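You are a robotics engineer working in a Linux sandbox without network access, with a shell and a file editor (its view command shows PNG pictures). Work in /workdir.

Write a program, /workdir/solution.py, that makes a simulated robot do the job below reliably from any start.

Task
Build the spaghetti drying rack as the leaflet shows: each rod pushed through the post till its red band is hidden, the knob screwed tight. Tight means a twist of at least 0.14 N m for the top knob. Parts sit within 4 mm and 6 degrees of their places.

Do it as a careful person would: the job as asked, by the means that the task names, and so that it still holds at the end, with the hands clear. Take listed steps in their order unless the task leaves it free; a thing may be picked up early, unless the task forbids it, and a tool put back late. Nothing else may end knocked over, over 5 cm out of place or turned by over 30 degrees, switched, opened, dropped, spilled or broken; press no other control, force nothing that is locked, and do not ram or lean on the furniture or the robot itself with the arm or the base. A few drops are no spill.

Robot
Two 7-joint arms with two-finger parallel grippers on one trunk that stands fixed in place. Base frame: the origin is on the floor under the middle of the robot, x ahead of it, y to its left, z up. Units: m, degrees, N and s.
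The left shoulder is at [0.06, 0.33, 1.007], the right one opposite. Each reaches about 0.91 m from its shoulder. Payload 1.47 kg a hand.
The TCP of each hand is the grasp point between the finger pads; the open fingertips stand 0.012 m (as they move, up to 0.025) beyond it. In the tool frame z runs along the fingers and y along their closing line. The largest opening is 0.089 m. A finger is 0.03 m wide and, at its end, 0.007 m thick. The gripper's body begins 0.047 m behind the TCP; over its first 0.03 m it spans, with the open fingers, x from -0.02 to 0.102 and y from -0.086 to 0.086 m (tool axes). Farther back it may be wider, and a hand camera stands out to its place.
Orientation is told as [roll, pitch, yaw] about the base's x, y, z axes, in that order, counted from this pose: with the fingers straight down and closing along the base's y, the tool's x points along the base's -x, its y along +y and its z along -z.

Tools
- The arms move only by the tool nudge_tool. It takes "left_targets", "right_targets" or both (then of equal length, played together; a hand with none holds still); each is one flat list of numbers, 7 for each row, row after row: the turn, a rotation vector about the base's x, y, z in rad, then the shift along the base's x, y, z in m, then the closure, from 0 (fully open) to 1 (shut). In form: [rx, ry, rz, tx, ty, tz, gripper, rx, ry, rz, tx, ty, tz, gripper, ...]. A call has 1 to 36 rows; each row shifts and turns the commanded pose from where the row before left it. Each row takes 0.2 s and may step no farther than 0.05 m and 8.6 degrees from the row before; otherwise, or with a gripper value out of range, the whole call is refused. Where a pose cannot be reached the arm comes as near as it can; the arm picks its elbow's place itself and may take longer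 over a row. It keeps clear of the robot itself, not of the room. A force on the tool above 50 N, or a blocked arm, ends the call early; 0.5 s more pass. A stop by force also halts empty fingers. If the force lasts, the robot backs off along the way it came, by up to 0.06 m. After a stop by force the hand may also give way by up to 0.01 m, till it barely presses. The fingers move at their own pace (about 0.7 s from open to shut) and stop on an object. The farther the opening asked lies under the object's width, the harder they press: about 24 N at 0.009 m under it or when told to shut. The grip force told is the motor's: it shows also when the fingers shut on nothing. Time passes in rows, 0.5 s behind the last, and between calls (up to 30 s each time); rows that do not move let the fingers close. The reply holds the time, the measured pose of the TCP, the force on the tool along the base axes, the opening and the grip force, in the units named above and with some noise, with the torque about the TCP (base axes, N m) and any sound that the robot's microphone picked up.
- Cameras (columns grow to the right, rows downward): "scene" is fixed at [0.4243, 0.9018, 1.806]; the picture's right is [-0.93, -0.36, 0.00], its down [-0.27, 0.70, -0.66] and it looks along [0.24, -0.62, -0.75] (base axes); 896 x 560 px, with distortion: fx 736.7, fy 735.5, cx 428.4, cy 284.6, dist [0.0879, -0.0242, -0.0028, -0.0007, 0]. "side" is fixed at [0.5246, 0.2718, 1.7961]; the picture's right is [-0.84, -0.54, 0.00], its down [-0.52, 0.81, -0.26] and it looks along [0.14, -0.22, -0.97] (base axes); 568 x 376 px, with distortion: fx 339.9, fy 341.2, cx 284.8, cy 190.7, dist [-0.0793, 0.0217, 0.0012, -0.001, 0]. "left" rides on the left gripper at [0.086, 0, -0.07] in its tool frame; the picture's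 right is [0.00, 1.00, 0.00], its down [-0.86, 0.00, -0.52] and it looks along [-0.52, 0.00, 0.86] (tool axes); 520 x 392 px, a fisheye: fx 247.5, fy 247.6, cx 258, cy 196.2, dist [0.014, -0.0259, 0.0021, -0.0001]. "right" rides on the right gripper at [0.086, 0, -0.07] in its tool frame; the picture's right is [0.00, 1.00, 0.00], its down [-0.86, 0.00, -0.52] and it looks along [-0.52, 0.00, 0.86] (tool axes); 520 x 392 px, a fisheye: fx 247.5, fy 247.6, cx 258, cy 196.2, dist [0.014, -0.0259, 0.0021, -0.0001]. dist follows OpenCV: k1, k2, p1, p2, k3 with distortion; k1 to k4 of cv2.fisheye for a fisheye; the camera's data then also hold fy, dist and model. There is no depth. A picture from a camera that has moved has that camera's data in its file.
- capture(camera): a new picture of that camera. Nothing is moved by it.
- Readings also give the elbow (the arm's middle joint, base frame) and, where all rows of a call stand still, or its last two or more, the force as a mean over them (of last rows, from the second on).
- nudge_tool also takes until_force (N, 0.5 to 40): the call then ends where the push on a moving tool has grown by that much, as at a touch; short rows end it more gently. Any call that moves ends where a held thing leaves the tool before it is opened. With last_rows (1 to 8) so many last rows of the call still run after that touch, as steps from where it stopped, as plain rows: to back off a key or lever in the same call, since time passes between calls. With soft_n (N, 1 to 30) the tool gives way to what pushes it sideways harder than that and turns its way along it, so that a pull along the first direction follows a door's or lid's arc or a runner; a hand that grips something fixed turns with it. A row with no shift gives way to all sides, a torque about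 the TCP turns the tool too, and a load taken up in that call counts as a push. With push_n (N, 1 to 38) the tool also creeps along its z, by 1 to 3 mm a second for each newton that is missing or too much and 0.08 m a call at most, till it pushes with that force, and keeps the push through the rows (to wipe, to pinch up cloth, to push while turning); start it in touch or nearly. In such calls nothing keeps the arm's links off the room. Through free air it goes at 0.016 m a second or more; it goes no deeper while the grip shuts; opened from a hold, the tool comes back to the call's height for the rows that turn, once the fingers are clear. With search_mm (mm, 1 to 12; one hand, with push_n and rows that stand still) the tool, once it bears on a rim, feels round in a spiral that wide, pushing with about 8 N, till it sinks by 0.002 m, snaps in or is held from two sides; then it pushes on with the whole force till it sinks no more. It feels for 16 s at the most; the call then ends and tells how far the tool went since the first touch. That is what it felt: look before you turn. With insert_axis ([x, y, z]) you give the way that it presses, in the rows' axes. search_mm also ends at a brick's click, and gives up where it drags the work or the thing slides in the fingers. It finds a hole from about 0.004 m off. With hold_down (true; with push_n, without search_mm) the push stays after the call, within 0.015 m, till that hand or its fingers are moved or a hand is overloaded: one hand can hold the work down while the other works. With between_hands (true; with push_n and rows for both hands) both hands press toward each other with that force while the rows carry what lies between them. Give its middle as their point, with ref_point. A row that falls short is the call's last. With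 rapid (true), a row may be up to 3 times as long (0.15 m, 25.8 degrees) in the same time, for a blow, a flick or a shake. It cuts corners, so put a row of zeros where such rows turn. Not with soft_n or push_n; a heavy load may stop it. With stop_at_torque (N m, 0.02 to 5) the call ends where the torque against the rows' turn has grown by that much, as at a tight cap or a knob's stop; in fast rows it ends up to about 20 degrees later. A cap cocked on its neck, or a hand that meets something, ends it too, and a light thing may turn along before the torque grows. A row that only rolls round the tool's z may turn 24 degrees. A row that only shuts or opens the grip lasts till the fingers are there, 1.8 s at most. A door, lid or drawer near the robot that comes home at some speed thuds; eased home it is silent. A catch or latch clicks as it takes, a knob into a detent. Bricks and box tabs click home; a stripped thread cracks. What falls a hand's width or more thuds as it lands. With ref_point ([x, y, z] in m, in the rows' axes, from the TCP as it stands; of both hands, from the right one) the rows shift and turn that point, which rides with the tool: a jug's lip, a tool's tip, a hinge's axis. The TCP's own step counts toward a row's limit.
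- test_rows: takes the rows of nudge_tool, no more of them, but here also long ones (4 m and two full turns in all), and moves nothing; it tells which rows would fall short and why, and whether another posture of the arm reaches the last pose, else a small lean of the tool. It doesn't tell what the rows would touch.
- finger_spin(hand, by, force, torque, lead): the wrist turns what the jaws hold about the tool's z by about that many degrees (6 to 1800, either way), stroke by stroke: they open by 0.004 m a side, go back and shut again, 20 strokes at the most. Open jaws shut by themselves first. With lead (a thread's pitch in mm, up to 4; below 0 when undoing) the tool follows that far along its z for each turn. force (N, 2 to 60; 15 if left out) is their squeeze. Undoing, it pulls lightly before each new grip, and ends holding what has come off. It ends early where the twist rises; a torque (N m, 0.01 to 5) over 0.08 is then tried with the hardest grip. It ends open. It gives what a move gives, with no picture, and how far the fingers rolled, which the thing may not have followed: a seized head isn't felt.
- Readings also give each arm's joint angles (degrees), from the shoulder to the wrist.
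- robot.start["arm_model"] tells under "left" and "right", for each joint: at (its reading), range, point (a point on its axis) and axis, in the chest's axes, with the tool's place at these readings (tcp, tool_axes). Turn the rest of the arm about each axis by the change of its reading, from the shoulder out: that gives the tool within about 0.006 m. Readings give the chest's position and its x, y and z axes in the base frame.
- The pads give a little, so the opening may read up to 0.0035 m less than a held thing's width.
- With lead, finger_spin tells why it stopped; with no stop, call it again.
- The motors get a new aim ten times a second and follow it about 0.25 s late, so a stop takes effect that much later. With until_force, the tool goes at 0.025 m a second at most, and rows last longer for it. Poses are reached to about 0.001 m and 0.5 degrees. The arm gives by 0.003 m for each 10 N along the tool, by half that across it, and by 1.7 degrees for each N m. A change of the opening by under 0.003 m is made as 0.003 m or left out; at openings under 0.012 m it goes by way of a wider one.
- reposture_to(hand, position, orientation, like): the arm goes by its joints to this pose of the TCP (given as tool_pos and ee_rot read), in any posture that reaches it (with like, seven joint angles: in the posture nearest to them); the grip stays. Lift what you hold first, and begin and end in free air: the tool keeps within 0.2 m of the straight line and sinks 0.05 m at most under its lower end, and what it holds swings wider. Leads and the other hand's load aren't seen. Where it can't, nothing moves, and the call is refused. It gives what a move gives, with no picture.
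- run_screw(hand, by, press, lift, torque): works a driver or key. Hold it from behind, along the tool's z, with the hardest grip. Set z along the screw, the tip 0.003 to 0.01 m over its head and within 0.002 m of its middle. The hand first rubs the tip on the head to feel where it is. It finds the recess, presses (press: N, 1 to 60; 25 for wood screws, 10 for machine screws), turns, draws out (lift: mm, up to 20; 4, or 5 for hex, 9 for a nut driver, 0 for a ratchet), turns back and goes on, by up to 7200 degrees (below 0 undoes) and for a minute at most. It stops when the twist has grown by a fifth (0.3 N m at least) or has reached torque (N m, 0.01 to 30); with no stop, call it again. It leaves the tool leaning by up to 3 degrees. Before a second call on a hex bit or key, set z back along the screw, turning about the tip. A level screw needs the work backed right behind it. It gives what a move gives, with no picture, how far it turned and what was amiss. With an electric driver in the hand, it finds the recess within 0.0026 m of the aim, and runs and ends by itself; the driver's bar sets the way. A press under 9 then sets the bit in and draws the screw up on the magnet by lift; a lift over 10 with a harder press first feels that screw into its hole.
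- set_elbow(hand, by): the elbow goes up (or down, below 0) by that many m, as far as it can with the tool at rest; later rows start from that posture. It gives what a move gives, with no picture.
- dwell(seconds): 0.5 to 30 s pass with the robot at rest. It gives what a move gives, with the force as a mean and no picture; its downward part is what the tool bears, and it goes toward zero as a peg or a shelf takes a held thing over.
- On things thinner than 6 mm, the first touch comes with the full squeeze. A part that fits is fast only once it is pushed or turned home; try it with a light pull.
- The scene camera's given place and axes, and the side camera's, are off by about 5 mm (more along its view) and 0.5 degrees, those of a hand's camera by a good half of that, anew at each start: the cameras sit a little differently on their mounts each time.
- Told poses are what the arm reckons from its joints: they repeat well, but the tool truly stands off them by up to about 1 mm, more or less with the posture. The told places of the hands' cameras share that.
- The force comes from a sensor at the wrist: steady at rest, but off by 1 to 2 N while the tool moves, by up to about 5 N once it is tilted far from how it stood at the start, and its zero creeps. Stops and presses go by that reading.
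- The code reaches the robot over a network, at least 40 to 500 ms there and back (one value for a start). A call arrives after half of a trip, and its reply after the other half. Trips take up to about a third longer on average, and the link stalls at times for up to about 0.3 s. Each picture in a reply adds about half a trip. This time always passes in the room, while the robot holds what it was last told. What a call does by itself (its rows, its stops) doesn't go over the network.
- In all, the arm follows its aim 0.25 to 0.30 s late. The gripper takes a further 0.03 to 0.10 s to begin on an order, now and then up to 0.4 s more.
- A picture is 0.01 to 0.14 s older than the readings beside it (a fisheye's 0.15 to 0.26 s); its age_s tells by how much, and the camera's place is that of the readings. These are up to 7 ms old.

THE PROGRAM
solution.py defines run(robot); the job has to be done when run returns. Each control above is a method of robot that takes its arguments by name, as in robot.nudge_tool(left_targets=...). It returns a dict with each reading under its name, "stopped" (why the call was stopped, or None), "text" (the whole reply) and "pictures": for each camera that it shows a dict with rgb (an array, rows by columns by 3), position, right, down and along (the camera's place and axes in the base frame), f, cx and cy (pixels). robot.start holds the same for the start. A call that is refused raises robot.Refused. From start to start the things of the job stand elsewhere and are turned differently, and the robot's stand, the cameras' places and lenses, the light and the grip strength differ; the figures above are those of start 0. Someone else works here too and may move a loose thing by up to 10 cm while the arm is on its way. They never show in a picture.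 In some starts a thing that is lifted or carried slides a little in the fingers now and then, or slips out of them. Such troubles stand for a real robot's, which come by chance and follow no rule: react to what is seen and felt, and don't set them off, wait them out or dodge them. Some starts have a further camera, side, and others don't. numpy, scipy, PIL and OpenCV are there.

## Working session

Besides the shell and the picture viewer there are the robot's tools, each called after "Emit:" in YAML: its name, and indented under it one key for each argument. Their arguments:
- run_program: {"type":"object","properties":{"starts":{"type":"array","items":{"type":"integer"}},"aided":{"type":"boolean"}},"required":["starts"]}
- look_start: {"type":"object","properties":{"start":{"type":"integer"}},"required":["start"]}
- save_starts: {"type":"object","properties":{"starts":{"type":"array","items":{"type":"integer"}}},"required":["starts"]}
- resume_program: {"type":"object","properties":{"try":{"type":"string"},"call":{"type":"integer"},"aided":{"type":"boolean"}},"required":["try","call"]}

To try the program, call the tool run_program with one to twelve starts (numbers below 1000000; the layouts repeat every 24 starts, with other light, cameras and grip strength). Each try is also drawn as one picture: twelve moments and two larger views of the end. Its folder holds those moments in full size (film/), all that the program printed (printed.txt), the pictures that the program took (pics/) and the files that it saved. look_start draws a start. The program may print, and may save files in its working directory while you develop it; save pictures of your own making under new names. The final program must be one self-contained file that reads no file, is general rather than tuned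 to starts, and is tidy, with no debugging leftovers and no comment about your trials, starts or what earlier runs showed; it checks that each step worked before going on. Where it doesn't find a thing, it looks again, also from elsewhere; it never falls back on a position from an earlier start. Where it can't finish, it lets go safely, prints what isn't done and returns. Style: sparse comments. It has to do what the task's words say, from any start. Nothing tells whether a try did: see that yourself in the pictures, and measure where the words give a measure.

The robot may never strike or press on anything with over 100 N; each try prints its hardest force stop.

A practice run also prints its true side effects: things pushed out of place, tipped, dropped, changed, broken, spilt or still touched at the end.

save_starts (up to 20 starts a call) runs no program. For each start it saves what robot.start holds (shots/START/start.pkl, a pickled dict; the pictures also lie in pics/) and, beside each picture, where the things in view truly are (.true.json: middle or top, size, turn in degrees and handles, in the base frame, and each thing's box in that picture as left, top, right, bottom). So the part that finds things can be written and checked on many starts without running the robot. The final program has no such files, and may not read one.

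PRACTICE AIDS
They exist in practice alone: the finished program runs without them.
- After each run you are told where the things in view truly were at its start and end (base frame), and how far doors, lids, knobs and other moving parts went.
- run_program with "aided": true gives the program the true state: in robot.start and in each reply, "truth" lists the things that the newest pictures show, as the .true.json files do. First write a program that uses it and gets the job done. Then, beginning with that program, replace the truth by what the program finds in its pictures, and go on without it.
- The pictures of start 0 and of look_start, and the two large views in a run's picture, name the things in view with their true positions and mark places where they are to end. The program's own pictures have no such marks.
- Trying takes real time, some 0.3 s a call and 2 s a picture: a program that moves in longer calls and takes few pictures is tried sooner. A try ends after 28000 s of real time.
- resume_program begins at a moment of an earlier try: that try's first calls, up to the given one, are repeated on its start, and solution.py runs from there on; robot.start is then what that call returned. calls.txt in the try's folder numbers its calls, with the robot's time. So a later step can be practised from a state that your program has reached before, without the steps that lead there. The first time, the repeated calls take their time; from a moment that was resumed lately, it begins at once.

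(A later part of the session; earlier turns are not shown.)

```bash
cd /workdir; sed -n 288,490p src/g_job.py
```

```text
        self.lower_in(post, seat, TENON_H, (0, 0, -TENON_H), views)
        self.let_go(post)
        self.grip(LEFT, 0.07)
        self.withdraw(LEFT)
        self.loose.remove(post)
        seen = self.see_post([self.look(hand) for hand in HANDS])
        if not seen:
            self.loose.append(post)
            raise Failed('the post does not stand in the feet')
        for hand in (RIGHT, LEFT):
            self.go_home(hand)

    def see_post(self, views):
        seat = self.base.pose @ shift(z=FOOT_H)
        post = Body(Post(seated=True), seat)
        fit(views, [post], [give((1, 1, 3), (1.5, 1.5, 3))], [self.base], reach=5)
        if post.score > 0.55 and angle(post.axis, EZ) < 4 and norm(post.at - seat[:3, 3]) < 0.004:
            self.post = self.add(post)
        return self.post is post

    def over_post(self, heading, height):
        return hand_at(self.post_top() + height * EZ, heading)

    def grip_height(self):
        """Where to take the post, from its top: deep, but above the rods that lie across the fingers."""
        return -0.012 if self.post.shape.filled < RODS - 2 else -0.004

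    def hold_post(self, heading):
        """Takes the post by its top, with the camera towards heading."""
        self.grip(LEFT, 0.06)
        if norm(self.aim[LEFT][:3, 3] - self.post_top()) > 0.025:
            self.approach(LEFT, self.over_post(heading, 0.05))
            self.fit_rack([self.look(LEFT)], reach=5)
        self.go(LEFT, self.over_post(heading, self.grip_height()), speed=0.08)
        self.fit_rack([self.look(LEFT)])
        self.go(LEFT, self.over_post(heading, self.grip_height()), speed=0.05)
        if not Post.grips[0] < self.grip(LEFT) < Post.grips[1]:
            raise Failed('the fingers missed the post')

    def spin_rack(self, degrees, lift=0.0):
        """Turns the hand that holds the post, rising by lift to ease the feet; gives how far the rack followed."""
        top, start, yaw = self.post_top(), self.aim[LEFT], azimuth(self.base.axis)
        shares = np.linspace(0, 1, int(abs(degrees) / 3) + 2)
        poses = [shift(z=lift * (0.3 + 0.7 * s)) @ turn(EZ, degrees * s, top) @ start for s in shares]
        if not self.play(LEFT, poses + [poses[-1]] + [turn(EZ, degrees, top) @ start] * (3 if lift else 1)):
            raise Failed('the rack does not turn')
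        views, tries = [self.look(LEFT)], []
        for a in degrees - np.sign(degrees) * np.arange(-2, abs(degrees) + 3, 3):
            tries.append([Body(self.base.shape, turn(EZ, a, self.base.at) @ self.base.pose),
                          Body(self.post.shape, turn(EZ, a, top) @ self.post.pose)])
            fit(views, tries[-1], [STANDING_FOOT, SEATED_POST], reach=4)
        base, post = max(tries, key=lambda pair: pair[0].score + pair[1].score)
        posts = [Body(post.shape, post.pose @ turn(EZ, play)) for play in (0, -4, 4)]
        for post in posts:
            fit(views, [post], [SEATED_POST], [base], reach=4)
        self.base.pose, self.post.pose = base.pose, best_of(posts).pose
        self.fit_rack(views)
        return wrap(azimuth(self.base.axis) - yaw)

    def turn_rack(self, line):
        """Turns the rack until the direction line() lies along the rods' heading, and keeps hold of it."""
        for _ in range(10):
            need = wrap(ROD_HEADING - azimuth(line()), 180)
            swing = wrap(azimuth(self.aim[LEFT][:3, 0]) - ROD_HEADING)
            too_deep = self.aim[LEFT][2, 3] < self.post_top()[2] + self.grip_height() - 0.005
            if self.closure[LEFT] < 1 or abs(swing + need) > 20 or too_deep:
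                need += np.sign(need) * POST_LAG * (abs(need) > 5)
                swing = np.clip(-1.3 * need, -60, 36)
                self.hold_post(ROD_HEADING + swing)
            if abs(need) <= 5:
                return
            degrees = np.clip(need, -20 - swing, 20 - swing)
            if abs(self.spin_rack(degrees, self.lift)) < abs(degrees) / 2 - POST_LAG:
                self.lift = 0.005
        raise Failed('the rack does not turn')

    def hole(self, k):
        pose = self.post.pose @ hole_frame(k)
        return pose if pose[:3, 2] @ bearing(ROD_HEADING) > 0 else pose @ turn(EY, 180)

    def rod_grasps(self, rod):
        """Grasps from behind by which the right hand can take a loose rod and push it into the next hole."""
        if rod.axis @ bearing(20) < 0:
            rod.pose = rod.pose @ turn(EY, 180)
        hole, under = self.hole(self.post.shape.filled), np.clip(rod.at[2] - self.table - 0.0025, 0.003, 0.008)
        for offset, tilt in ROD_GRASPS:
            grasp = axis_grasp(rod, -offset, 1, tilt, corner_depth(tilt, under))
            if (self.can_take(RIGHT, rod, grasp, 0.02) and self.reaches(RIGHT, hole @ grasp)
                    and self.clearance(RIGHT, hole @ grasp, 0.02) > 0.002):
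                yield grasp

    def rod_grasp(self, rod):
        return next(self.rod_grasps(rod), None)

    def push_rod(self):
        k, rods = self.post.shape.filled, self.parts(Rod)
        if not rods:
            raise Failed('no loose rod is in sight')
        self.turn_rack(lambda: self.hole(k)[:3, 2])
        for rod in sorted(rods, key=lambda rod: -rod.at[1]):
            if self.rod_grasp(rod) is not None:
                self.take(RIGHT, rod, self.rod_grasps(rod), 0.02)
                return self.thread_rod(rod)
        rod = max(rods, key=lambda rod: rod.at[2] - 0.05 * rod.at[0])
        grasps = [axis_grasp(rod, -sense * offset, sense, tilt, corner_depth(tilt, 0.0035))
                  for offset in (0, 0.05, 0.1) for tilt in (0, 30, 50) for sense in (1, -1)]
        self.bring(rod, grasps, 0.02, RIGHT, self.rod_grasp)

    def sight_rod(self, rod, reach):
        view = self.look(RIGHT)
        self.check_hold(rod, [view])
        self.fit_rack([view], reach)

    def raise_rod(self):
        """Lifts the rod with the wrist bent down, since an arm whose wrist has flipped falls short of the top holes."""
        up = hand_at((0.52, np.clip(self.aim[RIGHT][1, 3], -0.31, -0.15), self.table + 0.33), 0, 35)
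        if (self.clearance(RIGHT, up) > 0.015 and self.is_free(RIGHT, [self.aim[RIGHT], up], 0.006)
                and self.can_follow(RIGHT, [up])):
            self.go(RIGHT, up)

    def thread_rod(self, rod):
        """Brings a held rod's tip into the lowest empty hole, and slides it on from there."""
        k, entry = self.post.shape.filled, ROD_L / 2 + POST_R

        def short_by(distance, offset=0.0):
            return self.hole(k) @ frame(offset - distance * EZ) @ inv(rod.pose)

        if k >= RODS - 3:
            self.raise_rod()
        self.travel(RIGHT, short_by(entry + 0.03))
        self.sight_rod(rod, 4)
        for offset in 1.8 * SEARCH[:6]:
            self.go(RIGHT, short_by(entry + 0.006), speed=0.06)
            self.sight_rod(rod, 2)
            way, start = self.hole(k)[:3, 2], short_by(entry + 0.004, offset)
            self.go(RIGHT, start, speed=0.04)
            self.home_in(RIGHT, start, apply(rod.pose, (0, 0, ROD_L / 2)), within=0.0006, free=way)
            idle = self.force(RIGHT)
            self.feel(RIGHT, way * 0.016, 4, step=0.002)
            if (self.tool(RIGHT) - start)[:3, 3] @ way > 0.011 and self.slide_rod(rod, idle):
                return self.leave_rod(rod)
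            self.go(RIGHT, frame(way * ((start - self.tool(RIGHT))[:3, 3] @ way)) @ self.tool(RIGHT), speed=0.05)
            self.fit_rack([self.look(hand) for hand in HANDS], reach=5)
        raise Failed('the rod does not go into its hole')

    def slide_rod(self, rod, idle):
        """Slides a held rod along its hole until the band is in the post; idle is the force read in free air."""
        k = self.post.shape.filled
        way = self.hole(k)[:3, 2]

        def left():
            return (self.hole(k) - rod.world(self.tools()))[:3, 3] @ way

        def push(short):
            stops = 0
            for _ in range(4):
                if abs(left() - short) < (0.004 if short else 0.0006) or short and stops == 2:
                    break
                stops += self.feel(RIGHT, way * (left() - short), 12, step=0.005)
                if self.width(RIGHT) < 0.006:
                    raise Failed('the rod slipped out')
                if 'out of reach' in self.text:
                    break
                across = np.cross(way, np.cross(self.force(RIGHT) - idle, way))
                if norm(across) > 2:
                    self.move(RIGHT, frame(unit(across) * min(0.0003 * norm(across), 0.0015)) @ self.aim[RIGHT])
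            return stops

        push(0.016)
        if left() > 0.05:
            return False
        try:
            self.sight_rod(rod, 2)
        finally:
            self.checks_due = 2 if push(0) else 0
            self.let_go(rod)
        return True

    def leave_rod(self, rod):
        """Takes the right hand off a rod that is in the post, and looks whether red shows."""
        rods = self.post.shape.rods
        way = self.hole(len(rods))[:3, 2]
        self.loose.remove(rod)
        self.post.shape = Post(rods + [0.0], seated=True)
        due, self.checks_due = self.checks_due, 2
        self.go(RIGHT, frame(-0.03 * way + 0.04 * EZ) @ self.aim[RIGHT], speed=0.08)
        views = [self.look(hand) for hand in HANDS]
        self.fit_rack(views)
        off = band_offset(views, self.post.pose @ hole_frame(len(rods)), [Body(Post(rods, True), self.post.pose)])
        self.post.shape = Post(rods + [off], seated=True)
        if not off and len(rods) + 1 < RODS:
            self.checks_due = due
        self.go(RIGHT, frame(-0.08 * way) @ self.aim[RIGHT])
        self.go_home(RIGHT)

    def see_rod(self, views):
        """Looks for a rod in the lowest empty hole."""
        hole = self.post.pose @ hole_frame(self.post.shape.filled)
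        rod = Body(Rod(), hole @ shift(z=band_offset(views, hole, [self.post])))
        fit(views, [rod], [give((1, 1, 2), (2, 2, 0.1))], self.bodies)
        if rod.score > 0.5:
            self.post.shape = Post(self.post.shape.rods + [apply(inv(hole), rod.at)[2]], seated=True)
            self.loose = [body for body in self.loose if not same_place(body, rod)]
```

```bash
cd /workdir; cat src/f_work.py
```

```text
# ---------------------------------------------------------------- looking round, picking and placing

HOME = {LEFT: hand_at((0.47, 0.33, 1.07), -10, 42), RIGHT: hand_at((0.47, -0.30, 1.07), 10, 42)}
SIDES = (0, 55), (-55, 15), (55, 15), (-35, 50), (35, 50), (0, 10), (-70, 55), (70, 55)
ALOFT, BOARD_H = 1.27, 0.03
LATTICE = np.mgrid[-1:1:3j, -1:1:5j, -1:1:9j].reshape(3, -1).T
SWEEP = np.hypot(FOOT_L, FOOT_W) / 2
HELD, SLID = give((1.5, 1, 1.5), (0.7, 3, 0.7)), give((8, 2, 8), (2, 15, 2))


def other_hand(hand):
    return RIGHT if hand == LEFT else LEFT


def between(a, b):
    """Poses on the straight way from a to b."""
    step = step_between(a, b)
    n = int(max(norm(step[:3]) / 0.015, norm(step[3:]) / 0.08)) + 1
    return [stepped(a, step * i / n) for i in range(1, n + 1)]


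def at_height(pose, z):
    return frame((*pose[:2, 3], max(z, pose[2, 3])), pose[:3, :3])


def resting_give(body):
    """How far a fit may move a loose part."""
    if isinstance(body.shape, Knob):
        return give(4, 0.1) if abs(body.axis[2]) > 0.7 else give(3, (8, 8, 0.1))
    if isinstance(body.shape, Post):
        return give(3, (1, 2, 8))
    return give(3, (1, 2, 0.1)) if isinstance(body.shape, Rod) else give(3, (0.3, 1, 3))


class Workshop(Arms):
    """Knows where the parts are, and moves them without touching others."""

    def __init__(self, robot):
        super().__init__(robot)
        self.loose, self.built, self.lost, self.came_from = [], [], [], {}
        self.table, self.table_edge, self.bare, self.site = 0.0, 0.0, None, None

    @property
    def bodies(self):
        return self.built + self.loose

    def parts(self, kind):
        return [body for body in self.loose if isinstance(body.shape, kind)]

    def gaps(self, hand, pose, width=None, ignore=()):
        """The room that the hand and its load would have at that pose to each solid, the table first."""
        tools, other = {**self.tools(), hand: pose}, other_hand(hand)
        moving = placed(pose, gripper_solids(width or self.width(hand)) + [HAND_CAMERA])
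        moving += solids_of([b for b in self.bodies if b.hand == hand], tools)
        fixed = [box((0.7, 0, self.table - 0.5), (1, 1, 0.5))]
        fixed += placed(tools[other], gripper_solids(self.width(other)) + [HAND_CAMERA])
        return gaps(moving, fixed + solids_of([b for b in self.bodies if b.hand != hand and b not in ignore], tools))

    def clearance(self, hand, pose, width=None, ignore=()):
        return self.gaps(hand, pose, width, ignore).min()

    def fits(self, hand, pose, width, ignore=()):
        """Whether the hand is clear at that pose, also of the boards and whatever else lies on the table."""
        solids = placed(pose, gripper_solids(width)[:2] + [HAND_CAMERA])
        points = np.vstack([apply(at, LATTICE * half) for at, half in solids])
        low = points[(points[:, 2] < self.table + BOARD_H) & (points[:, 0] > self.table_edge + 0.012)]
        cells = np.clip(np.round((low - GRID[0, 0])[:, :2] / CELL).astype(int), 0, np.array(self.bare.shape) - 1)
        return self.bare[tuple(cells.T)].all() and self.clearance(hand, pose, width, ignore) > 0.0015

    def reaches(self, hand, *poses):
        return all(self.chains[hand].reaches(pose) for pose in poses)

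    def routes(self, hand, start, goal):
        yield [goal]
        top, outward = max(start[2, 3], goal[2, 3]), np.sign(HOME[hand][1, 3]) * EY
        for z in (top, top + 0.04, top + 0.1, top + 0.2):
            over = [at_height(start, z), at_height(goal, z)]
            yield over + [goal]
            yield [shift(z=0.05) @ stepped(over[0], step_between(*over) / 3) @ turn(EY, -23), goal]
            for aside in (frame(-0.12 * EX), frame(0.15 * outward - 0.05 * EX)):
                yield [over[0], aside @ stepped(over[0], step_between(*over) / 2), over[1], goal]
            for aside in (frame(0.07 * outward), frame(-0.07 * EX)):
                yield [aside @ start, aside @ over[0], over[1], goal]
                yield [over[0], aside @ over[1], aside @ goal, goal]
                yield [aside @ start, aside @ over[0], aside @ over[1], aside @ goal, goal]
        yield [at_height(start, top), HOME[hand], at_height(goal, top), goal]

    def is_free(self, hand, poses, room, floor=0.0):
        """Whether the hand keeps that much room on the straight ways through the poses, or what it has at the ends."""
        first, last = (self.gaps(hand, pose) for pose in (poses[0], poses[-1]))
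        least = np.minimum(room + floor * (np.arange(len(first)) == 0), np.minimum(first, np.maximum(last, 0)) - 0.002)
        return all((self.gaps(hand, pose) >= least).all() for a, b in zip(poses, poses[1:]) for pose in between(a, b))

    def find_route(self, hand, goal):
        """The first route that is free and within the arm's reach."""
        start = self.aim[hand]
        routes = [[b for a, b in zip([start] + route, route) if norm(step_between(a, b)) > 1e-6] or [goal]
                  for route in self.routes(hand, start, goal)]
        for room in (0.015, 0.006, 0.002):
            for i, route in enumerate(routes):
                if route and self.is_free(hand, [start] + route, room, floor=0.02):
                    if self.can_follow(hand, route):
                        return route
                    routes[i] = None
        raise Failed(f'no free way for the {hand} hand')

    def travel(self, hand, goal):
        """Goes to the goal, and by another route from where a joint comes to its end."""
        for retries in (2, 1, 0):
            route = self.find_route(hand, goal)
            try:
                return self.go(hand, *route)
            except Failed:
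                if self.stopped or not retries:
                    raise

    def approach(self, hand, goal):
        """Takes an empty hand to the goal, by way of its lookout if the arm's posture calls for that."""
        if self.strained(hand):
            self.go_home(hand)
        try:
            self.travel(hand, goal)
        except Failed:
            self.go_home(hand)
            self.relax(hand)
            self.travel(hand, goal)

    def withdraw(self, hand):
        """Backs an empty hand away from what is between its fingers."""
        now = self.aim[hand]
        ways = [now @ shift(z=-0.06), shift(z=0.06) @ now, shift(z=0.03) @ now @ shift(z=-0.05), shift(z=0.22) @ now]
        ways.sort(key=lambda way: -round(min(0.004, *(self.clearance(hand, p) for p in between(now, way))), 3))
        for way in ways:
            if self.clearance(hand, way) > 0.01 and self.is_free(hand, [now, way], 0) and self.can_follow(hand, [way]):
                self.feel(hand, (way - now)[:3, 3], 8, step=0.005)
                return

    def go_home(self, hand):
        """Takes the hand to its lookout, with the joints away from their ends."""
        roll = self.joints(hand)[6] * self.chains[hand].roll_sense
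        unwound = self.aim[hand] @ turn(EZ, -0.8 * roll)
        if abs(roll) > 140 and min(self.clearance(hand, pose) for pose in between(self.aim[hand], unwound)) > 0.01:
            self.move(hand, unwound)
        try:
            self.travel(hand, HOME[hand])
        except Failed:
            return self.relax(hand)
        if self.strained(hand):
            self.relax(hand)

    def relax(self, hand):
        """Changes the arm's posture high above everything, since the hand swings wide on that way."""
        up = at_height(self.aim[hand], ALOFT)
        if self.is_free(hand, [self.aim[hand], up], 0.008):
            self.move(hand, up)
        if self.tool(hand)[2, 3] > ALOFT - 0.05:
            self.repose(hand, at_height(HOME[hand], ALOFT))
        self.travel(hand, HOME[hand])

    def close_views(self, hand, point, count, depth=0.14, sides=SIDES):
        """Pictures of a point from several sides (heading, tilt), as far as the hand gets there."""
        views = []
        for heading, tilt in sides:
            pose = hand_at(point, heading, tilt, depth)
            room = self.gaps(hand, pose)
            if len(views) < count and room.min() > 0.02 and room[0] > 0.04 and self.reaches(hand, pose):
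                try:
                    self.travel(hand, pose)
                    views.append(self.look(hand))
                except Failed:
                    continue
        return views

    def find_loose(self, views, shapes):
        """Adds the rods that lie about and those of the parts named that are not known yet."""
        shapes = [shape for shape in shapes if not self.parts(type(shape))]
        hand_views = [view for view in views if view.camera in HANDS][::-1]
        self.loose += find_rods(hand_views, self.table, self.built, self.parts(Rod))
        self.loose += find_bars(views, self.table, [s for s in shapes if not isinstance(s, Knob)], self.bodies)
        knob = any(isinstance(s, Knob) for s in shapes) and find_knob(views, self.table, self.bodies)
        self.loose += [knob] if knob else []

    def lose(self, body):
        """Forgets a part that is not where it was thought, and notes where to look for it."""
        self.lost.append(apply(body.world(self.tools()), (0, 0, body.shape.middle)))
        self.loose.remove(body)

    def calibrate(self):
        """Finds the parts, and from them how the hands' cameras sit on their mounts; gives the pictures."""
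        self.mounts.update({camera: np.zeros(6) for camera in self.mounts})
        for hand in (RIGHT, LEFT):
            if not self.repose(hand, HOME[hand]):
                self.go_home(hand)
        views, scene = [self.look(hand) for hand in HANDS], self.look('scene')
        self.table, self.loose = part_level(views + [scene]) - FOOT_H, []
        self.find_loose(views, [LowerFoot(), UpperFoot(), Post()])
        for hand in HANDS:
            near = [b.middle for b in self.loose if isinstance(b.shape, Rod) == (hand == RIGHT)]
            if not near:
                raise Failed('the parts are not in sight')
            views += self.close_views(hand, np.minimum(np.mean(near, 0), (0.68, 1, 1)), 3)
            self.go_home(hand)
        for reach in (10, 4):
            fit(views, self.loose, [3 * resting_give(b) for b in self.loose], reach=reach, calibrate=HANDS)
        self.loose = []
        self.find_loose(views, [LowerFoot(), UpperFoot(), Post(), Knob()])
        if not self.loose:
            raise Failed('the parts are not in sight')
        fit(views, self.loose, [resting_give(b) for b in self.loose], reach=3, calibrate=HANDS)
        self.loose = [body for body in self.loose if body.score > 0.42]
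        return views, scene

    def first_look(self):
        """Finds the parts, the table's height and where it is bare."""
        for least in (0.78, 0.72, 0.0):
            views, scene = self.calibrate()
            bars = self.parts((LowerFoot, UpperFoot, Post))
            if sum(body.score for body in bars) >= 3 * least:
                break
        self.table = min((b.middle[2] - b.shape.rests for b in bars), default=self.table)
        for reach in (15, 5):
            fit([scene], self.loose, [give(0.1, 0.01)] * len(self.loose), reach=reach, calibrate=('scene',))
        self.bare = bare_table(views + [scene], self.table)
        for body in self.loose:
            if body.middle[2] - body.shape.rests < self.table + 0.004:
                self.bare |= footprint(body, 0.014)
        self.table_edge = GRID[(self.bare[:, abs(GRID[0, :, 1]) < 0.4].mean(1) > 0.5).argmax(), 0, 0]

    def room(self, ignore=()):
        """For each cell, the distance to the nearest thing on the table, and to the table's front edge."""
        inset = GRID[..., 0] - self.table_edge
        free = self.bare | (inset < 0.012)
        for body in self.bodies:
            if body.hand is None and body not in ignore:
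                free = free & ~footprint(body, 0.003)
        return cv2.distanceTransform(free.astype(np.uint8), cv2.DIST_L2, 5) * CELL, inset

    def spots(self, body, radius, near, offsets=((0, 0, 0),), from_edge=0.045):
        """Places, the nearest first, at which the table is free that far round each of the offsets."""
        room, inset = self.room([body])
        free = (room > radius) & (inset > 0.0)
        if self.built:
            free &= norm((GRID - self.built[0].at)[..., :2], axis=-1) > SWEEP + radius
        fits = inset > from_edge
        for offset in offsets:
            fits &= np.roll(free, -np.round(np.divide(offset[:2], CELL)).astype(int), (0, 1))
        points = GRID[::6, ::6][fits[::6, ::6]] + self.table * EZ
        return sorted(points, key=lambda point: norm(point[:2] - near[:2]))

    def refit(self, views, body):
        """Corrects a loose part's pose from close pictures; the last one has to show it."""
        fit(views, [body], [resting_give(body)], self.bodies, reach=5)
        fit(views[-1:], [body], [give(0.3, 0.1)], self.bodies, reach=1.5)
        if body.score < 0.6:
            self.lose(body)
            raise Failed(f'the {body.shape.name} is not where it was')

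    def check_hold(self, body, views=None):
        """Measures how the part sits in the fingers, which may have changed."""
        views = views or [self.look(body.hand)]
        if self.width(body.hand) < 0.006:
            raise Failed(f'the {body.shape.name} slipped out')
        slid, others = Body(body.shape, body.pose, body.hand), [b for b in self.bodies if b is not body]
        fit(views, [body], [HELD], others, reach=3)
        fit(views, [slid], [SLID], others, reach=12)
        slide(views, slid, along(body.shape.axis, 0.01 if isinstance(body.shape, Knob) else 0.06), others)
        fit(views, [slid], [SLID], others)
        if slid.score > body.score + 0.06:
            body.pose, body.score = slid.pose, slid.score
        if body.score < 0.45:
            raise Failed(f'the {body.shape.name} does not sit well in the fingers')

    def can_take(self, hand, body, grasp, opening):
        poses = [shift(z=height) @ body.pose @ grasp for height in (0, 0.03, 0.07)]
        above = solids_of([b for b in self.loose if b is not body], self.tools())
        buried = gaps(placed(shift(z=0.014) @ body.pose, body.shape.solids), above).min() < -0.002
        clear = not buried and all(self.fits(hand, pose, opening, [body]) for pose in poses)
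        return clear and self.reaches(hand, poses[0], poses[-1])

    def reach_down(self, hand, body, grasp, opening):
        """Lowers the open fingers round a loose part; False if they meet something on the way."""
        self.approach(hand, shift(z=0.075) @ body.pose @ grasp)
        self.grip(hand, opening)
        views = [self.look(hand)]
        self.refit(views, body)
        self.go(hand, shift(z=0.035) @ body.pose @ grasp)
        self.refit(views + [self.look(hand)], body)
        goal = body.pose @ grasp
        self.go(hand, shift(z=0.03) @ goal, speed=0.05)
        for _ in range(2):
            self.feel(hand, (0, 0, (goal - self.aim[hand])[2, 3]), 4)
            if self.tool(hand)[2, 3] < goal[2, 3] + 0.004:
                return True
        self.go(hand, shift(z=0.06) @ goal, speed=0.1)
        return False

    def take(self, hand, body, grasps, opening):
        """Picks a loose part up by the first of the grasps (tool poses in its frame) that the fingers get to."""
        if not any(self.reach_down(hand, body, grasp, opening) for grasp in grasps):
            self.lose(body)
            raise Failed(f'the fingers met something above the {body.shape.name}')
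        if not body.shape.grips[0] < self.grip(hand) < body.shape.grips[1]:
            self.grip(hand, opening)
            self.lose(body)
            raise Failed(f'the fingers missed the {body.shape.name}')
        self.came_from[hand] = body.pose, opening
        body.pose, body.hand = inv(self.tool(hand)) @ body.pose, hand
        self.go(hand, shift(z=0.04) @ self.aim[hand], speed=0.1)
        self.check_hold(body)

    def let_go(self, body):
        hand = body.hand
        body.pose, body.hand = body.world(self.tools()), None
        self.grip(hand, self.came_from.pop(hand)[1])

    def put(self, body, place):
        """Sets a held part down and takes the hand away."""
        hand = body.hand
        self.travel(hand, shift(z=0.04) @ place @ inv(body.pose))
        self.check_hold(body)
        self.go(hand, shift(z=0.008) @ place @ inv(body.pose), speed=0.08)
        self.feel(hand, (0, 0, -0.014), 3, step=0.002)
        if self.width(hand) < 0.006:
            raise Failed(f'the {body.shape.name} slipped out')
        self.let_go(body)
        self.go(hand, shift(z=0.07) @ self.aim[hand], speed=0.12)
        body.pose = frame((*body.at[:2], place[2, 3]), place[:3, :3])

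    def can_put(self, hand, body, pose, opening):
        return self.fits(hand, pose, opening, [body]) and self.reaches(hand, pose, shift(z=0.07) @ pose)

    def carry(self, body, options, first=LEFT):
        """Moves a loose part by the first of the options (grasp, opening, places) that a hand can manage."""
        for grasp, opening, places in options:
            for hand in (first, other_hand(first)):
                if self.can_take(hand, body, grasp, opening):
                    for place in places:
                        if self.can_put(hand, body, place @ grasp, opening):
                            self.make_way(hand)
                            self.take(hand, body, [grasp], opening)
                            self.put(body, place)
                            return hand
        self.draw_near(body)
        raise Failed(f'the {body.shape.name} lay out of reach')

    def draw_near(self, body):
        """Hooks the open fingers behind a part and draws it towards the robot."""
        half = FOOT_W / 2 if body.shape.axis is EX else body.shape.rests
        for hand in sorted(HANDS, key=lambda h: norm(body.middle - self.chains[h].shoulder)):
            radial = unit((body.middle - self.chains[hand].shoulder) * (1, 1, 0))
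            across = unit(np.cross(EZ, body.axis))
            across *= np.sign(across @ radial)
            for tilt in (30, 42, 55):
                behind = half + 0.008 + 0.016 * np.tan(np.radians(tilt))
                corner = body.middle + behind * across - (body.shape.rests - 0.012) * EZ * (body.shape.rests > 0.012)
                hook = hand_at(corner, azimuth(across), tilt, tip_reach(OPEN)) @ shift(x=0.015)
                if (self.clearance(hand, hook, OPEN, ignore=[body]) > 0.002
                        and self.reaches(hand, hook, shift(z=0.05) @ hook)):
                    self.make_way(hand)
                    self.grip(hand, OPEN)
                    self.travel(hand, shift(z=0.05) @ hook)
                    self.refit([self.look(hand)], body)
                    if not self.feel(hand, (0, 0, -0.05), 4):
                        self.feel(hand, -0.11 * across, 8, step=0.005)
                        self.go(hand, frame(0.01 * across) @ self.aim[hand], speed=0.05)
                    return self.go(hand, shift(z=0.06) @ self.aim[hand], speed=0.1)

    def make_way(self, hand):
        self.rest(other_hand(hand))

    def rest(self, hand):
        if norm(step_between(self.aim[hand], HOME[hand])) > 0.01 or self.closure[hand]:
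            self.free_hand(hand)

    def free_hand(self, hand):
        """Puts back what the hand holds, or lets go of the rack, and takes the hand to its lookout."""
        self.aim[hand] = self.tool(hand)
        for body in [b for b in self.loose if b.hand == hand]:
            if self.width(hand) > 0.006:
                self.put_back(body)
            self.lose(body)
        if self.closure[hand] == 1:
            self.grip(hand, max(self.width(hand) + 0.022 * (self.width(hand) > 0.015), 0.02))
        if self.table and self.clearance(hand, self.aim[hand]) < 0.02:
            self.withdraw(hand)
        self.go_home(hand)
        self.grip(hand, OPEN)

    def put_back(self, body):
        hand = body.hand
        try:
            if self.clearance(hand, self.aim[hand]) < 0.02:
                self.go(hand, shift(z=0.035) @ self.aim[hand], speed=0.08)
            self.travel(hand, shift(z=0.04) @ self.came_from[hand][0] @ inv(body.pose))
        except Failed:
            self.aim[hand] = self.tool(hand)
        self.feel(hand, (0, 0, self.table - self.aim[hand][2, 3]), 3, step=0.005)
        self.let_go(body)
```

```bash
cd /workdir; cat src/e_arm.py; cat src/c_fit.py
```

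```text
# ---------------------------------------------------------------- arms

HANDS = LEFT, RIGHT = 'left', 'right'
FINGERS_DOWN = np.diag([-1.0, 1.0, -1.0])
OPEN, SPEED = 0.089, 0.24
EASY_POSTURES = np.array([(45, -45, -37, 140, -40, 45, 20), (-135, 45, 143, 140, -40, 45, 20)])


class Chain:
    """One arm's kinematics, for telling what it can reach."""

    def __init__(self, start, hand):
        model = start['arm_model'][hand]
        chest = frame(start['chest position'], Rotation.from_matrix(np.array(start['chest axes']).T).as_matrix())
        self.at, self.limits = np.radians(model['at']), np.radians(model['range'])
        self.points, self.axes = apply(chest, model['point']), unit(np.array(model['axis']) @ chest[:3, :3].T)
        self.tool = chest @ frame(model['tcp'], Rotation.from_matrix(np.array(model['tool_axes']).T).as_matrix())
        self.shoulder, self.roll_sense = self.points[0], self.axes[6] @ self.tool[:3, 2]

    def forward(self, joints):
        turns = Rotation.from_rotvec(self.axes * (joints - self.at)[:, None]).as_matrix()
        pose, points, axes = np.eye(4), [], []
        for point, axis, rot in zip(self.points, self.axes, turns):
            points.append(apply(pose, point)), axes.append(pose[:3, :3] @ axis)
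            pose = pose @ frame(point - rot @ point, rot)
        return pose @ self.tool, np.array(points), np.array(axes)

    def descend(self, goal, joints, rounds=60):
        joints = np.array(joints, float)
        for _ in range(rounds):
            tool, points, axes = self.forward(joints)
            error = step_between(tool, goal) * (1, 1, 1, 0.3, 0.3, 0.3)
            slopes = np.vstack([np.cross(axes, tool[:3, 3] - points).T, 0.3 * axes.T])
            inverse = slopes.T @ inv(slopes @ slopes.T + 1e-4 * np.eye(6))
            relax = -joints * (0, 0, 0.4, 0, 0.02, 0, 0)
            change = inverse @ error + relax - inverse @ (slopes @ relax)
            joints = np.clip(joints + change * min(1, 0.3 / max(abs(change).max(), 1e-9)),
                             self.limits[:, 0] + 0.05, self.limits[:, 1] - 0.05)
            if abs(change).max() < 2e-3:
                break
        return joints if norm(error) < 0.002 else None

    def reaches(self, goal):
        wrist = apply(goal, (0, 0, -0.247)) - self.shoulder
        sign = self.axes[0, 2]
        facing = sign * np.radians(azimuth(wrist))
        level = hand_at((0, 0, 0), azimuth(wrist), angle(goal[:3, 2], -EZ))
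        roll = sign * np.arctan2(level[:3, 1] @ goal[:3, 0], level[:3, 0] @ goal[:3, 0])
        for side, bend in ((0, 0.9), (0, -0.9), (1.2, 0.9), (-1.2, 0.9)):
            joints = self.descend(goal, (facing, 0.4, 0, 1.6, side, bend, np.clip(roll - side, -2.9, 2.9)))
            if joints is not None and abs(joints[4]) < 2.4:
                return True
        return False


class Arms:
    """Moves the hands and takes pictures."""

    def __init__(self, robot):
        self.robot, self.reading = robot, dict(robot.start)
        self.mounts = {camera: np.zeros(6) for camera in (*HANDS, 'scene')}
        self.chains = {h: Chain(robot.start, h) for h in HANDS}
        self.aim = {h: self.tool(h) for h in HANDS}
        self.closure = {h: 0.0 for h in HANDS}
        self.stopped, self.text = None, ''

    def tool(self, hand):
        rot = Rotation.from_euler('xyz', self.reading[hand + '_ee_rot'], degrees=True).as_matrix()
        return frame(self.reading[hand + '_tool_pos'], rot @ FINGERS_DOWN)

    def tools(self):
        return {h: self.tool(h) for h in HANDS}

    def width(self, hand):
        return self.reading[hand + '_width']

    def force(self, hand):
        return np.array(self.reading[hand + '_contact_force'])

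    def joints(self, hand):
        return np.array(self.reading[hand + '_joint angles'])

    def strained(self, hand):
        joints = self.joints(hand)
        return (abs(joints[::2]) > (155, 155, 110, 120)).any() or joints[5] < 10

    def call(self, control, **arguments):
        reply = getattr(self.robot, control)(**arguments)
        self.reading.update(reply)
        self.stopped, self.text = reply.get('stopped'), reply.get('text', '')
        return reply

    def look(self, camera):
        """A picture taken with both hands at rest, since it is older than the readings."""
        for _ in range(4):
            before = self.tools()
            time.sleep(0.3)
            picture = self.call('capture', camera=camera)['pictures'][camera]
            drift = abs(np.array([step_between(before[h], self.tool(h)) for h in HANDS]))
            if drift[:, :3].max() < 0.0008 and drift[:, 3:].max() < 0.004:
                break
        return View(camera, picture, self.tools(), {h: self.width(h) for h in HANDS}, self.mounts)

    def rows(self, hand, poses):
        steps = [step_between(a, b) for a, b in zip([self.aim[hand]] + poses, poses)]
        return {hand + '_targets': [float(x) for step in steps for x in (*step[3:], *step[:3], self.closure[hand])]}

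    def path(self, hand, goals, speed):
        """Straight lines through the goals, easing in and out, as poses for rows."""
        poses, last = [], self.aim[hand]
        for goal in goals:
            step = step_between(last, goal)
            n = int(np.ceil(1.5 * max(norm(step[:3]) / (0.2 * speed), np.degrees(norm(step[3:])) / 8.4, 1e-3)))
            t = np.arange(1, n + 1) / n
            poses += [stepped(last, step * s) for s in t * t * (3 - 2 * t)]
            last = goal
        return poses

    def can_follow(self, hand, goals):
        poses = self.path(hand, goals, SPEED)
        return 'fall short' not in self.robot.test_rows(**self.rows(hand, poses if len(poses) <= 36 else goals))['text']

    def play(self, hand, poses, **options):
        """Sends poses as rows; False if the call ended early."""
        for i in range(0, len(poses), 36):
            self.call('nudge_tool', **self.rows(hand, poses[i:i + 36]), **options)
            early = self.stopped or 'out of reach' in self.text
            self.aim[hand] = self.tool(hand) if early or 'push_n' in options else poses[i:i + 36][-1]
            if early:
                return False
        return True

    def move(self, hand, *goals, speed=SPEED):
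        """False if the hand was stopped on the way."""
        return self.play(hand, self.path(hand, goals, speed) + [goals[-1]] * 2)

    def go(self, hand, *goals, speed=SPEED):
        """A move through free air that has to arrive."""
        if not self.move(hand, *goals, speed=speed):
            raise Failed(f'the {hand} hand did not arrive ({self.stopped or "out of reach"})')
        miss = step_between(self.tool(hand), goals[-1])
        if (norm(miss[:3]) > 0.002 or norm(miss[3:]) > 0.012) and norm(self.force(hand)) < 6:
            self.aim[hand] = self.tool(hand)
            self.move(hand, goals[-1], speed=speed)

    def home_in(self, hand, goal, point=(0, 0, 0), within=0.0004, free=None):
        """Works round the arm's dead band until a point of the tool frame is at its place."""
        for _ in range(8):
            miss = apply(goal, point) - apply(self.tool(hand), point)
            if free is not None:
                miss -= free * (miss @ free)
            if norm(miss) < within:
                break
            aim = frame(0.6 * miss) @ self.aim[hand]
            away = frame(0.003 * (-goal[:3, 2] if free is None else -free)) @ aim
            self.play(hand, [away, aim, aim, aim])

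    def feel(self, hand, way, force, step=0.004):
        """Moves along way until a touch; True if there was one."""
        n = int(np.ceil(norm(way) / step))
        poses = [frame(np.asarray(way) * i / n) @ self.aim[hand] for i in range(1, n + 1)]
        return not self.play(hand, poses, until_force=force)

    def push_to(self, hand, miss):
        """Shifts the hand until miss(), the shift that is still wanted, has all but gone."""
        for _ in range(4):
            if norm(miss()) > 0.0006 and self.feel(hand, miss(), 15, step=0.005):
                return

    def grip(self, hand, width=0.0):
        self.closure[hand] = float(np.clip(1 - width / OPEN, 0, 1))
        self.play(hand, [self.aim[hand]])
        return self.width(hand)

    def repose(self, hand, goal):
        """Goes to the goal by the joints, in a posture far from their ends; False if there is no such way."""
        angles = Rotation.from_matrix(goal[:3, :3] @ FINGERS_DOWN).as_euler('xyz', degrees=True)
        for like in sorted(EASY_POSTURES, key=lambda joints: norm(joints - self.joints(hand))):
            try:
                self.call('reposture_to', hand=hand, position=goal[:3, 3].tolist(), orientation=angles.tolist(),
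                          like=like.tolist())
            except self.robot.Refused:
                continue
            self.aim[hand] = self.tool(hand) if self.stopped else goal
            return not self.stopped
        return False

# ---------------------------------------------------------------- pictures and model fitting

class Body:
    """A shape with its pose: in the base frame, or in the tool frame of the hand that holds it."""

    def __init__(self, shape, pose, hand=None):
        self.shape, self.pose, self.hand = shape, pose, hand
        self.score = 0.0

    def world(self, tools):
        return self.pose if self.hand is None else tools[self.hand] @ self.pose

    def solids(self, tools):
        return placed(self.world(tools), self.shape.solids)

    def pivot(self):
        """The frame, on the body, in which fits move it: its own, or the pads' if it is held."""
        return np.eye(4) if self.hand is None else inv(self.pose) @ shift(z=0.018)

    @property
    def at(self):
        return self.pose[:3, 3]

    @property
    def middle(self):
        return apply(self.pose, (0, 0, self.shape.middle))

    @property
    def axis(self):
        return self.pose[:3, :3] @ self.shape.axis


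def solids_of(bodies, tools):
    return [solid for body in bodies for solid in body.solids(tools)]


class View:
    def __init__(self, camera, picture, tools, widths, mounts):
        self.camera, self.tools, self.widths, self.mounts = camera, tools, widths, mounts
        self.rgb = np.ascontiguousarray(picture['rgb'][..., :3])
        self.focal = np.array([picture['f'], picture.get('fy', picture['f'])])
        self.centre = np.array([picture['cx'], picture['cy']])
        self.dist = np.r_[picture.get('dist', []), np.zeros(5)]
        self.fisheye = picture.get('model') == 'fisheye'
        axes = np.array([picture['right'], picture['down'], picture['along']]).T
        self.told = frame(picture['position'], Rotation.from_matrix(axes).as_matrix())
        self.solids = [(at, half + 0.002) for h in tools
                       for at, half in placed(tools[h], gripper_solids(widths[h]) + [HAND_CAMERA] * (h != camera))]
        self.image = self.rgb.astype(np.float32) * np.float32(170 / max(np.percentile(self.rgb[..., 0], 92), 60))

    @property
    def pose(self):
        return self.told @ twist(self.mounts.get(self.camera, np.zeros(6)))

    def lens(self, points):
        x, y, z = np.moveaxis(points, -1, 0)
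        k = self.dist
        if self.fisheye:
            r = np.maximum(np.hypot(x, y), 1e-9)
            t = np.arctan2(r, z)
            t2 = np.minimum(t * t, 2.0)
            s = t * (1 + t2 * (k[0] + t2 * (k[1] + t2 * (k[2] + t2 * k[3])))) / r
            u, v = x * s, y * s
        else:
            x, y = x / np.maximum(z, 1e-3), y / np.maximum(z, 1e-3)
            r2 = np.minimum(x * x + y * y, 2.0)
            s = 1 + r2 * (k[0] + r2 * (k[1] + r2 * k[4]))
            u = x * s + 2 * k[2] * x * y + k[3] * (r2 + 2 * x * x)
            v = y * s + k[2] * (r2 + 2 * y * y) + 2 * k[3] * x * y
        return np.stack([u, v], -1) * self.focal + self.centre

    def project(self, points):
        return self.lens(apply(inv(self.pose), points))

    def inside(self, px, margin=4):
        size = np.array(self.rgb.shape[1::-1])
        ok = ((px > margin) & (px < size - 1 - margin)).all(-1)
        return ok & (norm(px - self.centre, axis=-1) < 0.49 * size[0] - margin) if self.fisheye else ok

    def sample(self, px):
        px = px.astype(np.float32)
        return cv2.remap(self.image, px[..., 0], px[..., 1], cv2.INTER_CUBIC, borderMode=cv2.BORDER_REPLICATE)

    def edge_offsets(self, px, normal, colour, reach):
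        """Offset along each normal to the best edge of the expected kind, and that edge's strength."""
        span = np.ceil(reach.max()) + 2
        s = np.arange(-span, span + 0.01, 0.5)
        line = px[:, None] + s[:, None] * normal[:, None]
        along = normal[:, None, ::-1] * (-1, 1)
        profile = sum(self.sample(line + o * along) for o in (-1, 0, 1)) / 3
        slope, s = profile[:, 3:] - profile[:, :-3], (s[3:] + s[:-3]) / 2
        size = norm(slope, axis=2)
        falls = (slope * colour[:, None]).sum(2) <= -0.04 * size * norm(colour, axis=1)[:, None]
        peaks = (size[:, 1:-1] >= size[:, 2:]) & (size[:, 1:-1] >= size[:, :-2]) & falls[:, 1:-1]
        far = abs(s[1:-1]) / reach[:, None]
        merit = np.sqrt(size[:, 1:-1]) * peaks * np.exp(-0.5 * far ** 2) * (far < 1.4)
        rows, best = np.arange(len(px)), merit.argmax(1) + 1
        a, b, c = size[rows, best - 1], size[rows, best], size[rows, best + 1]
        offset = s[best] + np.clip(0.25 * (a - c) / np.minimum(a - 2 * b + c, -1e-6), -0.25, 0.25)
        return offset, b * (merit.max(1) > 0)


def trace(view, body, scene):
    """The body's visible edges: points in the camera's frame, colours, normals in the picture, slopes, worths."""
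    world, camera = body.world(view.tools), view.pose
    local, eye = inv(camera) @ world, camera[:3, 3]
    edges = body.shape.edges(inv(local)[:3, 3])
    edges = edges[view.inside(view.lens(apply(local, edges[:, :3])))]
    points = apply(world, edges[:, :3])
    alike = first_hit(points, eye, solids_of([b for b in scene if b.shape.colour == body.shape.colour], view.tools))
    unlike = view.solids + solids_of([b for b in scene if b.shape.colour != body.shape.colour], view.tools)
    visible = (alike > 0.995) & ~hidden(points, eye, unlike)
    edges = edges[visible]
    faint = np.isfinite(alike[visible]) & (edges[:, 9:] == body.shape.colour).all(1)
    edges[faint, 9:] = ANY
    seen = moved(edges, local)
    px = view.lens(seen[:, :3])
    slopes = np.stack([(view.lens(seen[:, :3] + 1e-5 * e) - px) / 1e-5 for e in np.eye(3)], -1)
    normal = unit(np.einsum('nij,nj->ni', slopes, seen[:, 3:6]))[:, ::-1] * (-1, 1)
    normal *= np.where(np.einsum('ni,nij,nj->n', normal, slopes, seen[:, 6:9]) < 0, -1, 1)[:, None]
    gradient = np.einsum('ni,nij->nj', normal, slopes)
    return seen[:, :3], edges[:, 9:], normal, gradient, np.where(faint, 0.25, 1.0)


def measure(view, body, scene, reach):
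    """For the body's visible edges: pixel errors, search ranges, strengths, worths, and slopes for twists."""
    points, colour, normal, gradient, worth = trace(view, body, scene)
    if not len(points):
        return *np.zeros((4, 0)), *np.zeros((2, 0, 6))
    ranges = np.clip(np.hypot(reach * 1e-3 * norm(gradient, axis=1), 1.3), 0, 24)
    offset, strength = view.edge_offsets(view.lens(points), normal, colour, ranges)
    pivot = inv(view.pose) @ body.world(view.tools) @ body.pivot()
    own = gradient @ pivot[:3, :3]
    return (offset, ranges, np.clip((strength - 5) / 15, 0, 1), worth,
            np.hstack([own, np.cross(apply(inv(pivot), points), own)]),
            -np.hstack([gradient, np.cross(points, gradient)]))


def contrasts(view, body, shifts, others):
    """For each shift of the body, in its own axes, how clearly the colour falls off at each of its edges."""
    points, colour, normal, *_ = trace(view, body, [body] + [b for b in others if b is not body])
    if not len(points):
        return np.zeros((len(shifts), 1))
    px = view.lens(points + (shifts @ (inv(view.pose) @ body.world(view.tools))[:3, :3].T)[:, None])
    return np.tanh(((view.sample(px - 1.5 * normal) - view.sample(px + 1.5 * normal)) * colour).sum(2) / 40)


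def slide(views, body, shifts, others=()):
    """Moves the body by the one of these shifts at which its edges show best."""
    merit = sum(contrasts(view, body, shifts, others).sum(1) for view in views)
    body.pose = body.pose @ frame(shifts[merit.argmax()])
    return merit.max()


def along(axis, span, step=0.002):
    return np.outer(np.arange(-span, span + step / 2, step), axis)


def give(mm, degrees):
    """How far a fit may move a body along and about its own axes."""
    return np.r_[np.broadcast_to(mm, 3) * 1e-3, np.radians(np.broadcast_to(degrees, 3))]


MOUNT_GIVE, ARM_GIVE = give(3, 0.35), give((2.5, 0.3, 0.3), 0.05)


def fit(views, bodies, gives, others=(), reach=4.0, calibrate=(), mount_give=MOUNT_GIVE):
    """Fits the bodies' poses, and the mounts of the cameras named, to edges up to reach mm away."""
    sigma = np.concatenate(list(gives) + [mount_give] * len(calibrate))
    scene, mounts = list(bodies) + [b for b in others if b not in bodies], views[0].mounts
    state = np.concatenate([np.zeros(6 * len(bodies))] + [mounts[c] for c in calibrate])
    for reach in (reach, 0.7 * reach, 0.45 * reach, min(0.25 * reach, 1.5), 0.6):
        found = []
        for i, body in enumerate(bodies):
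            for view in views:
                *numbers, own, camera = measure(view, body, scene, reach)
                rows = np.zeros((len(own), len(sigma) // 6, 6))
                rows[:, i] = own
                if view.camera in calibrate:
                    rows[:, len(bodies) + calibrate.index(view.camera)] = camera
                found.append((*numbers, np.full(len(own), i), rows.reshape(len(own), len(sigma))))
        error, ranges, strength, worth, owner, slopes = map(np.concatenate, zip(*found))
        change = np.zeros(len(sigma))
        for scale in (1.0, 0.7, 0.5, 0.35, 0.35):
            w = strength * worth / (1 + ((error - slopes @ change) / (scale * ranges)) ** 2) ** 2
            information = slopes.T @ (w[:, None] * slopes) + np.diag(sigma ** -2.0)
            change = np.linalg.solve(information, slopes.T @ (w * error) - state / sigma ** 2)
        state = state + change
        for body, step in zip(bodies, change.reshape(-1, 6)):
            body.pose = body.pose @ body.pivot() @ twist(step) @ inv(body.pivot())
        mounts.update(zip(calibrate, state.reshape(-1, 6)[len(bodies):]))
    good = worth * np.sqrt(strength) * np.exp(-0.5 * ((error - slopes @ change) / (0.6 * ranges)) ** 2)
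    for i, body in enumerate(bodies):
        body.score = float(good[owner == i].sum() / max(worth[owner == i].sum(), 20))


def reconcile(views, bodies, gives):
    """Shifts the last view sideways until all agree on the bodies, since an arm stands a little off its told pose."""
    drift = {views[-1].camera: np.zeros(6)}
    for view in views:
        view.told, view.mounts = view.pose, drift
    copies = [Body(body.shape, body.pose, body.hand) for body in bodies]
    fit(views, copies, gives, reach=5, calibrate=tuple(drift), mount_give=ARM_GIVE)
    return views
```

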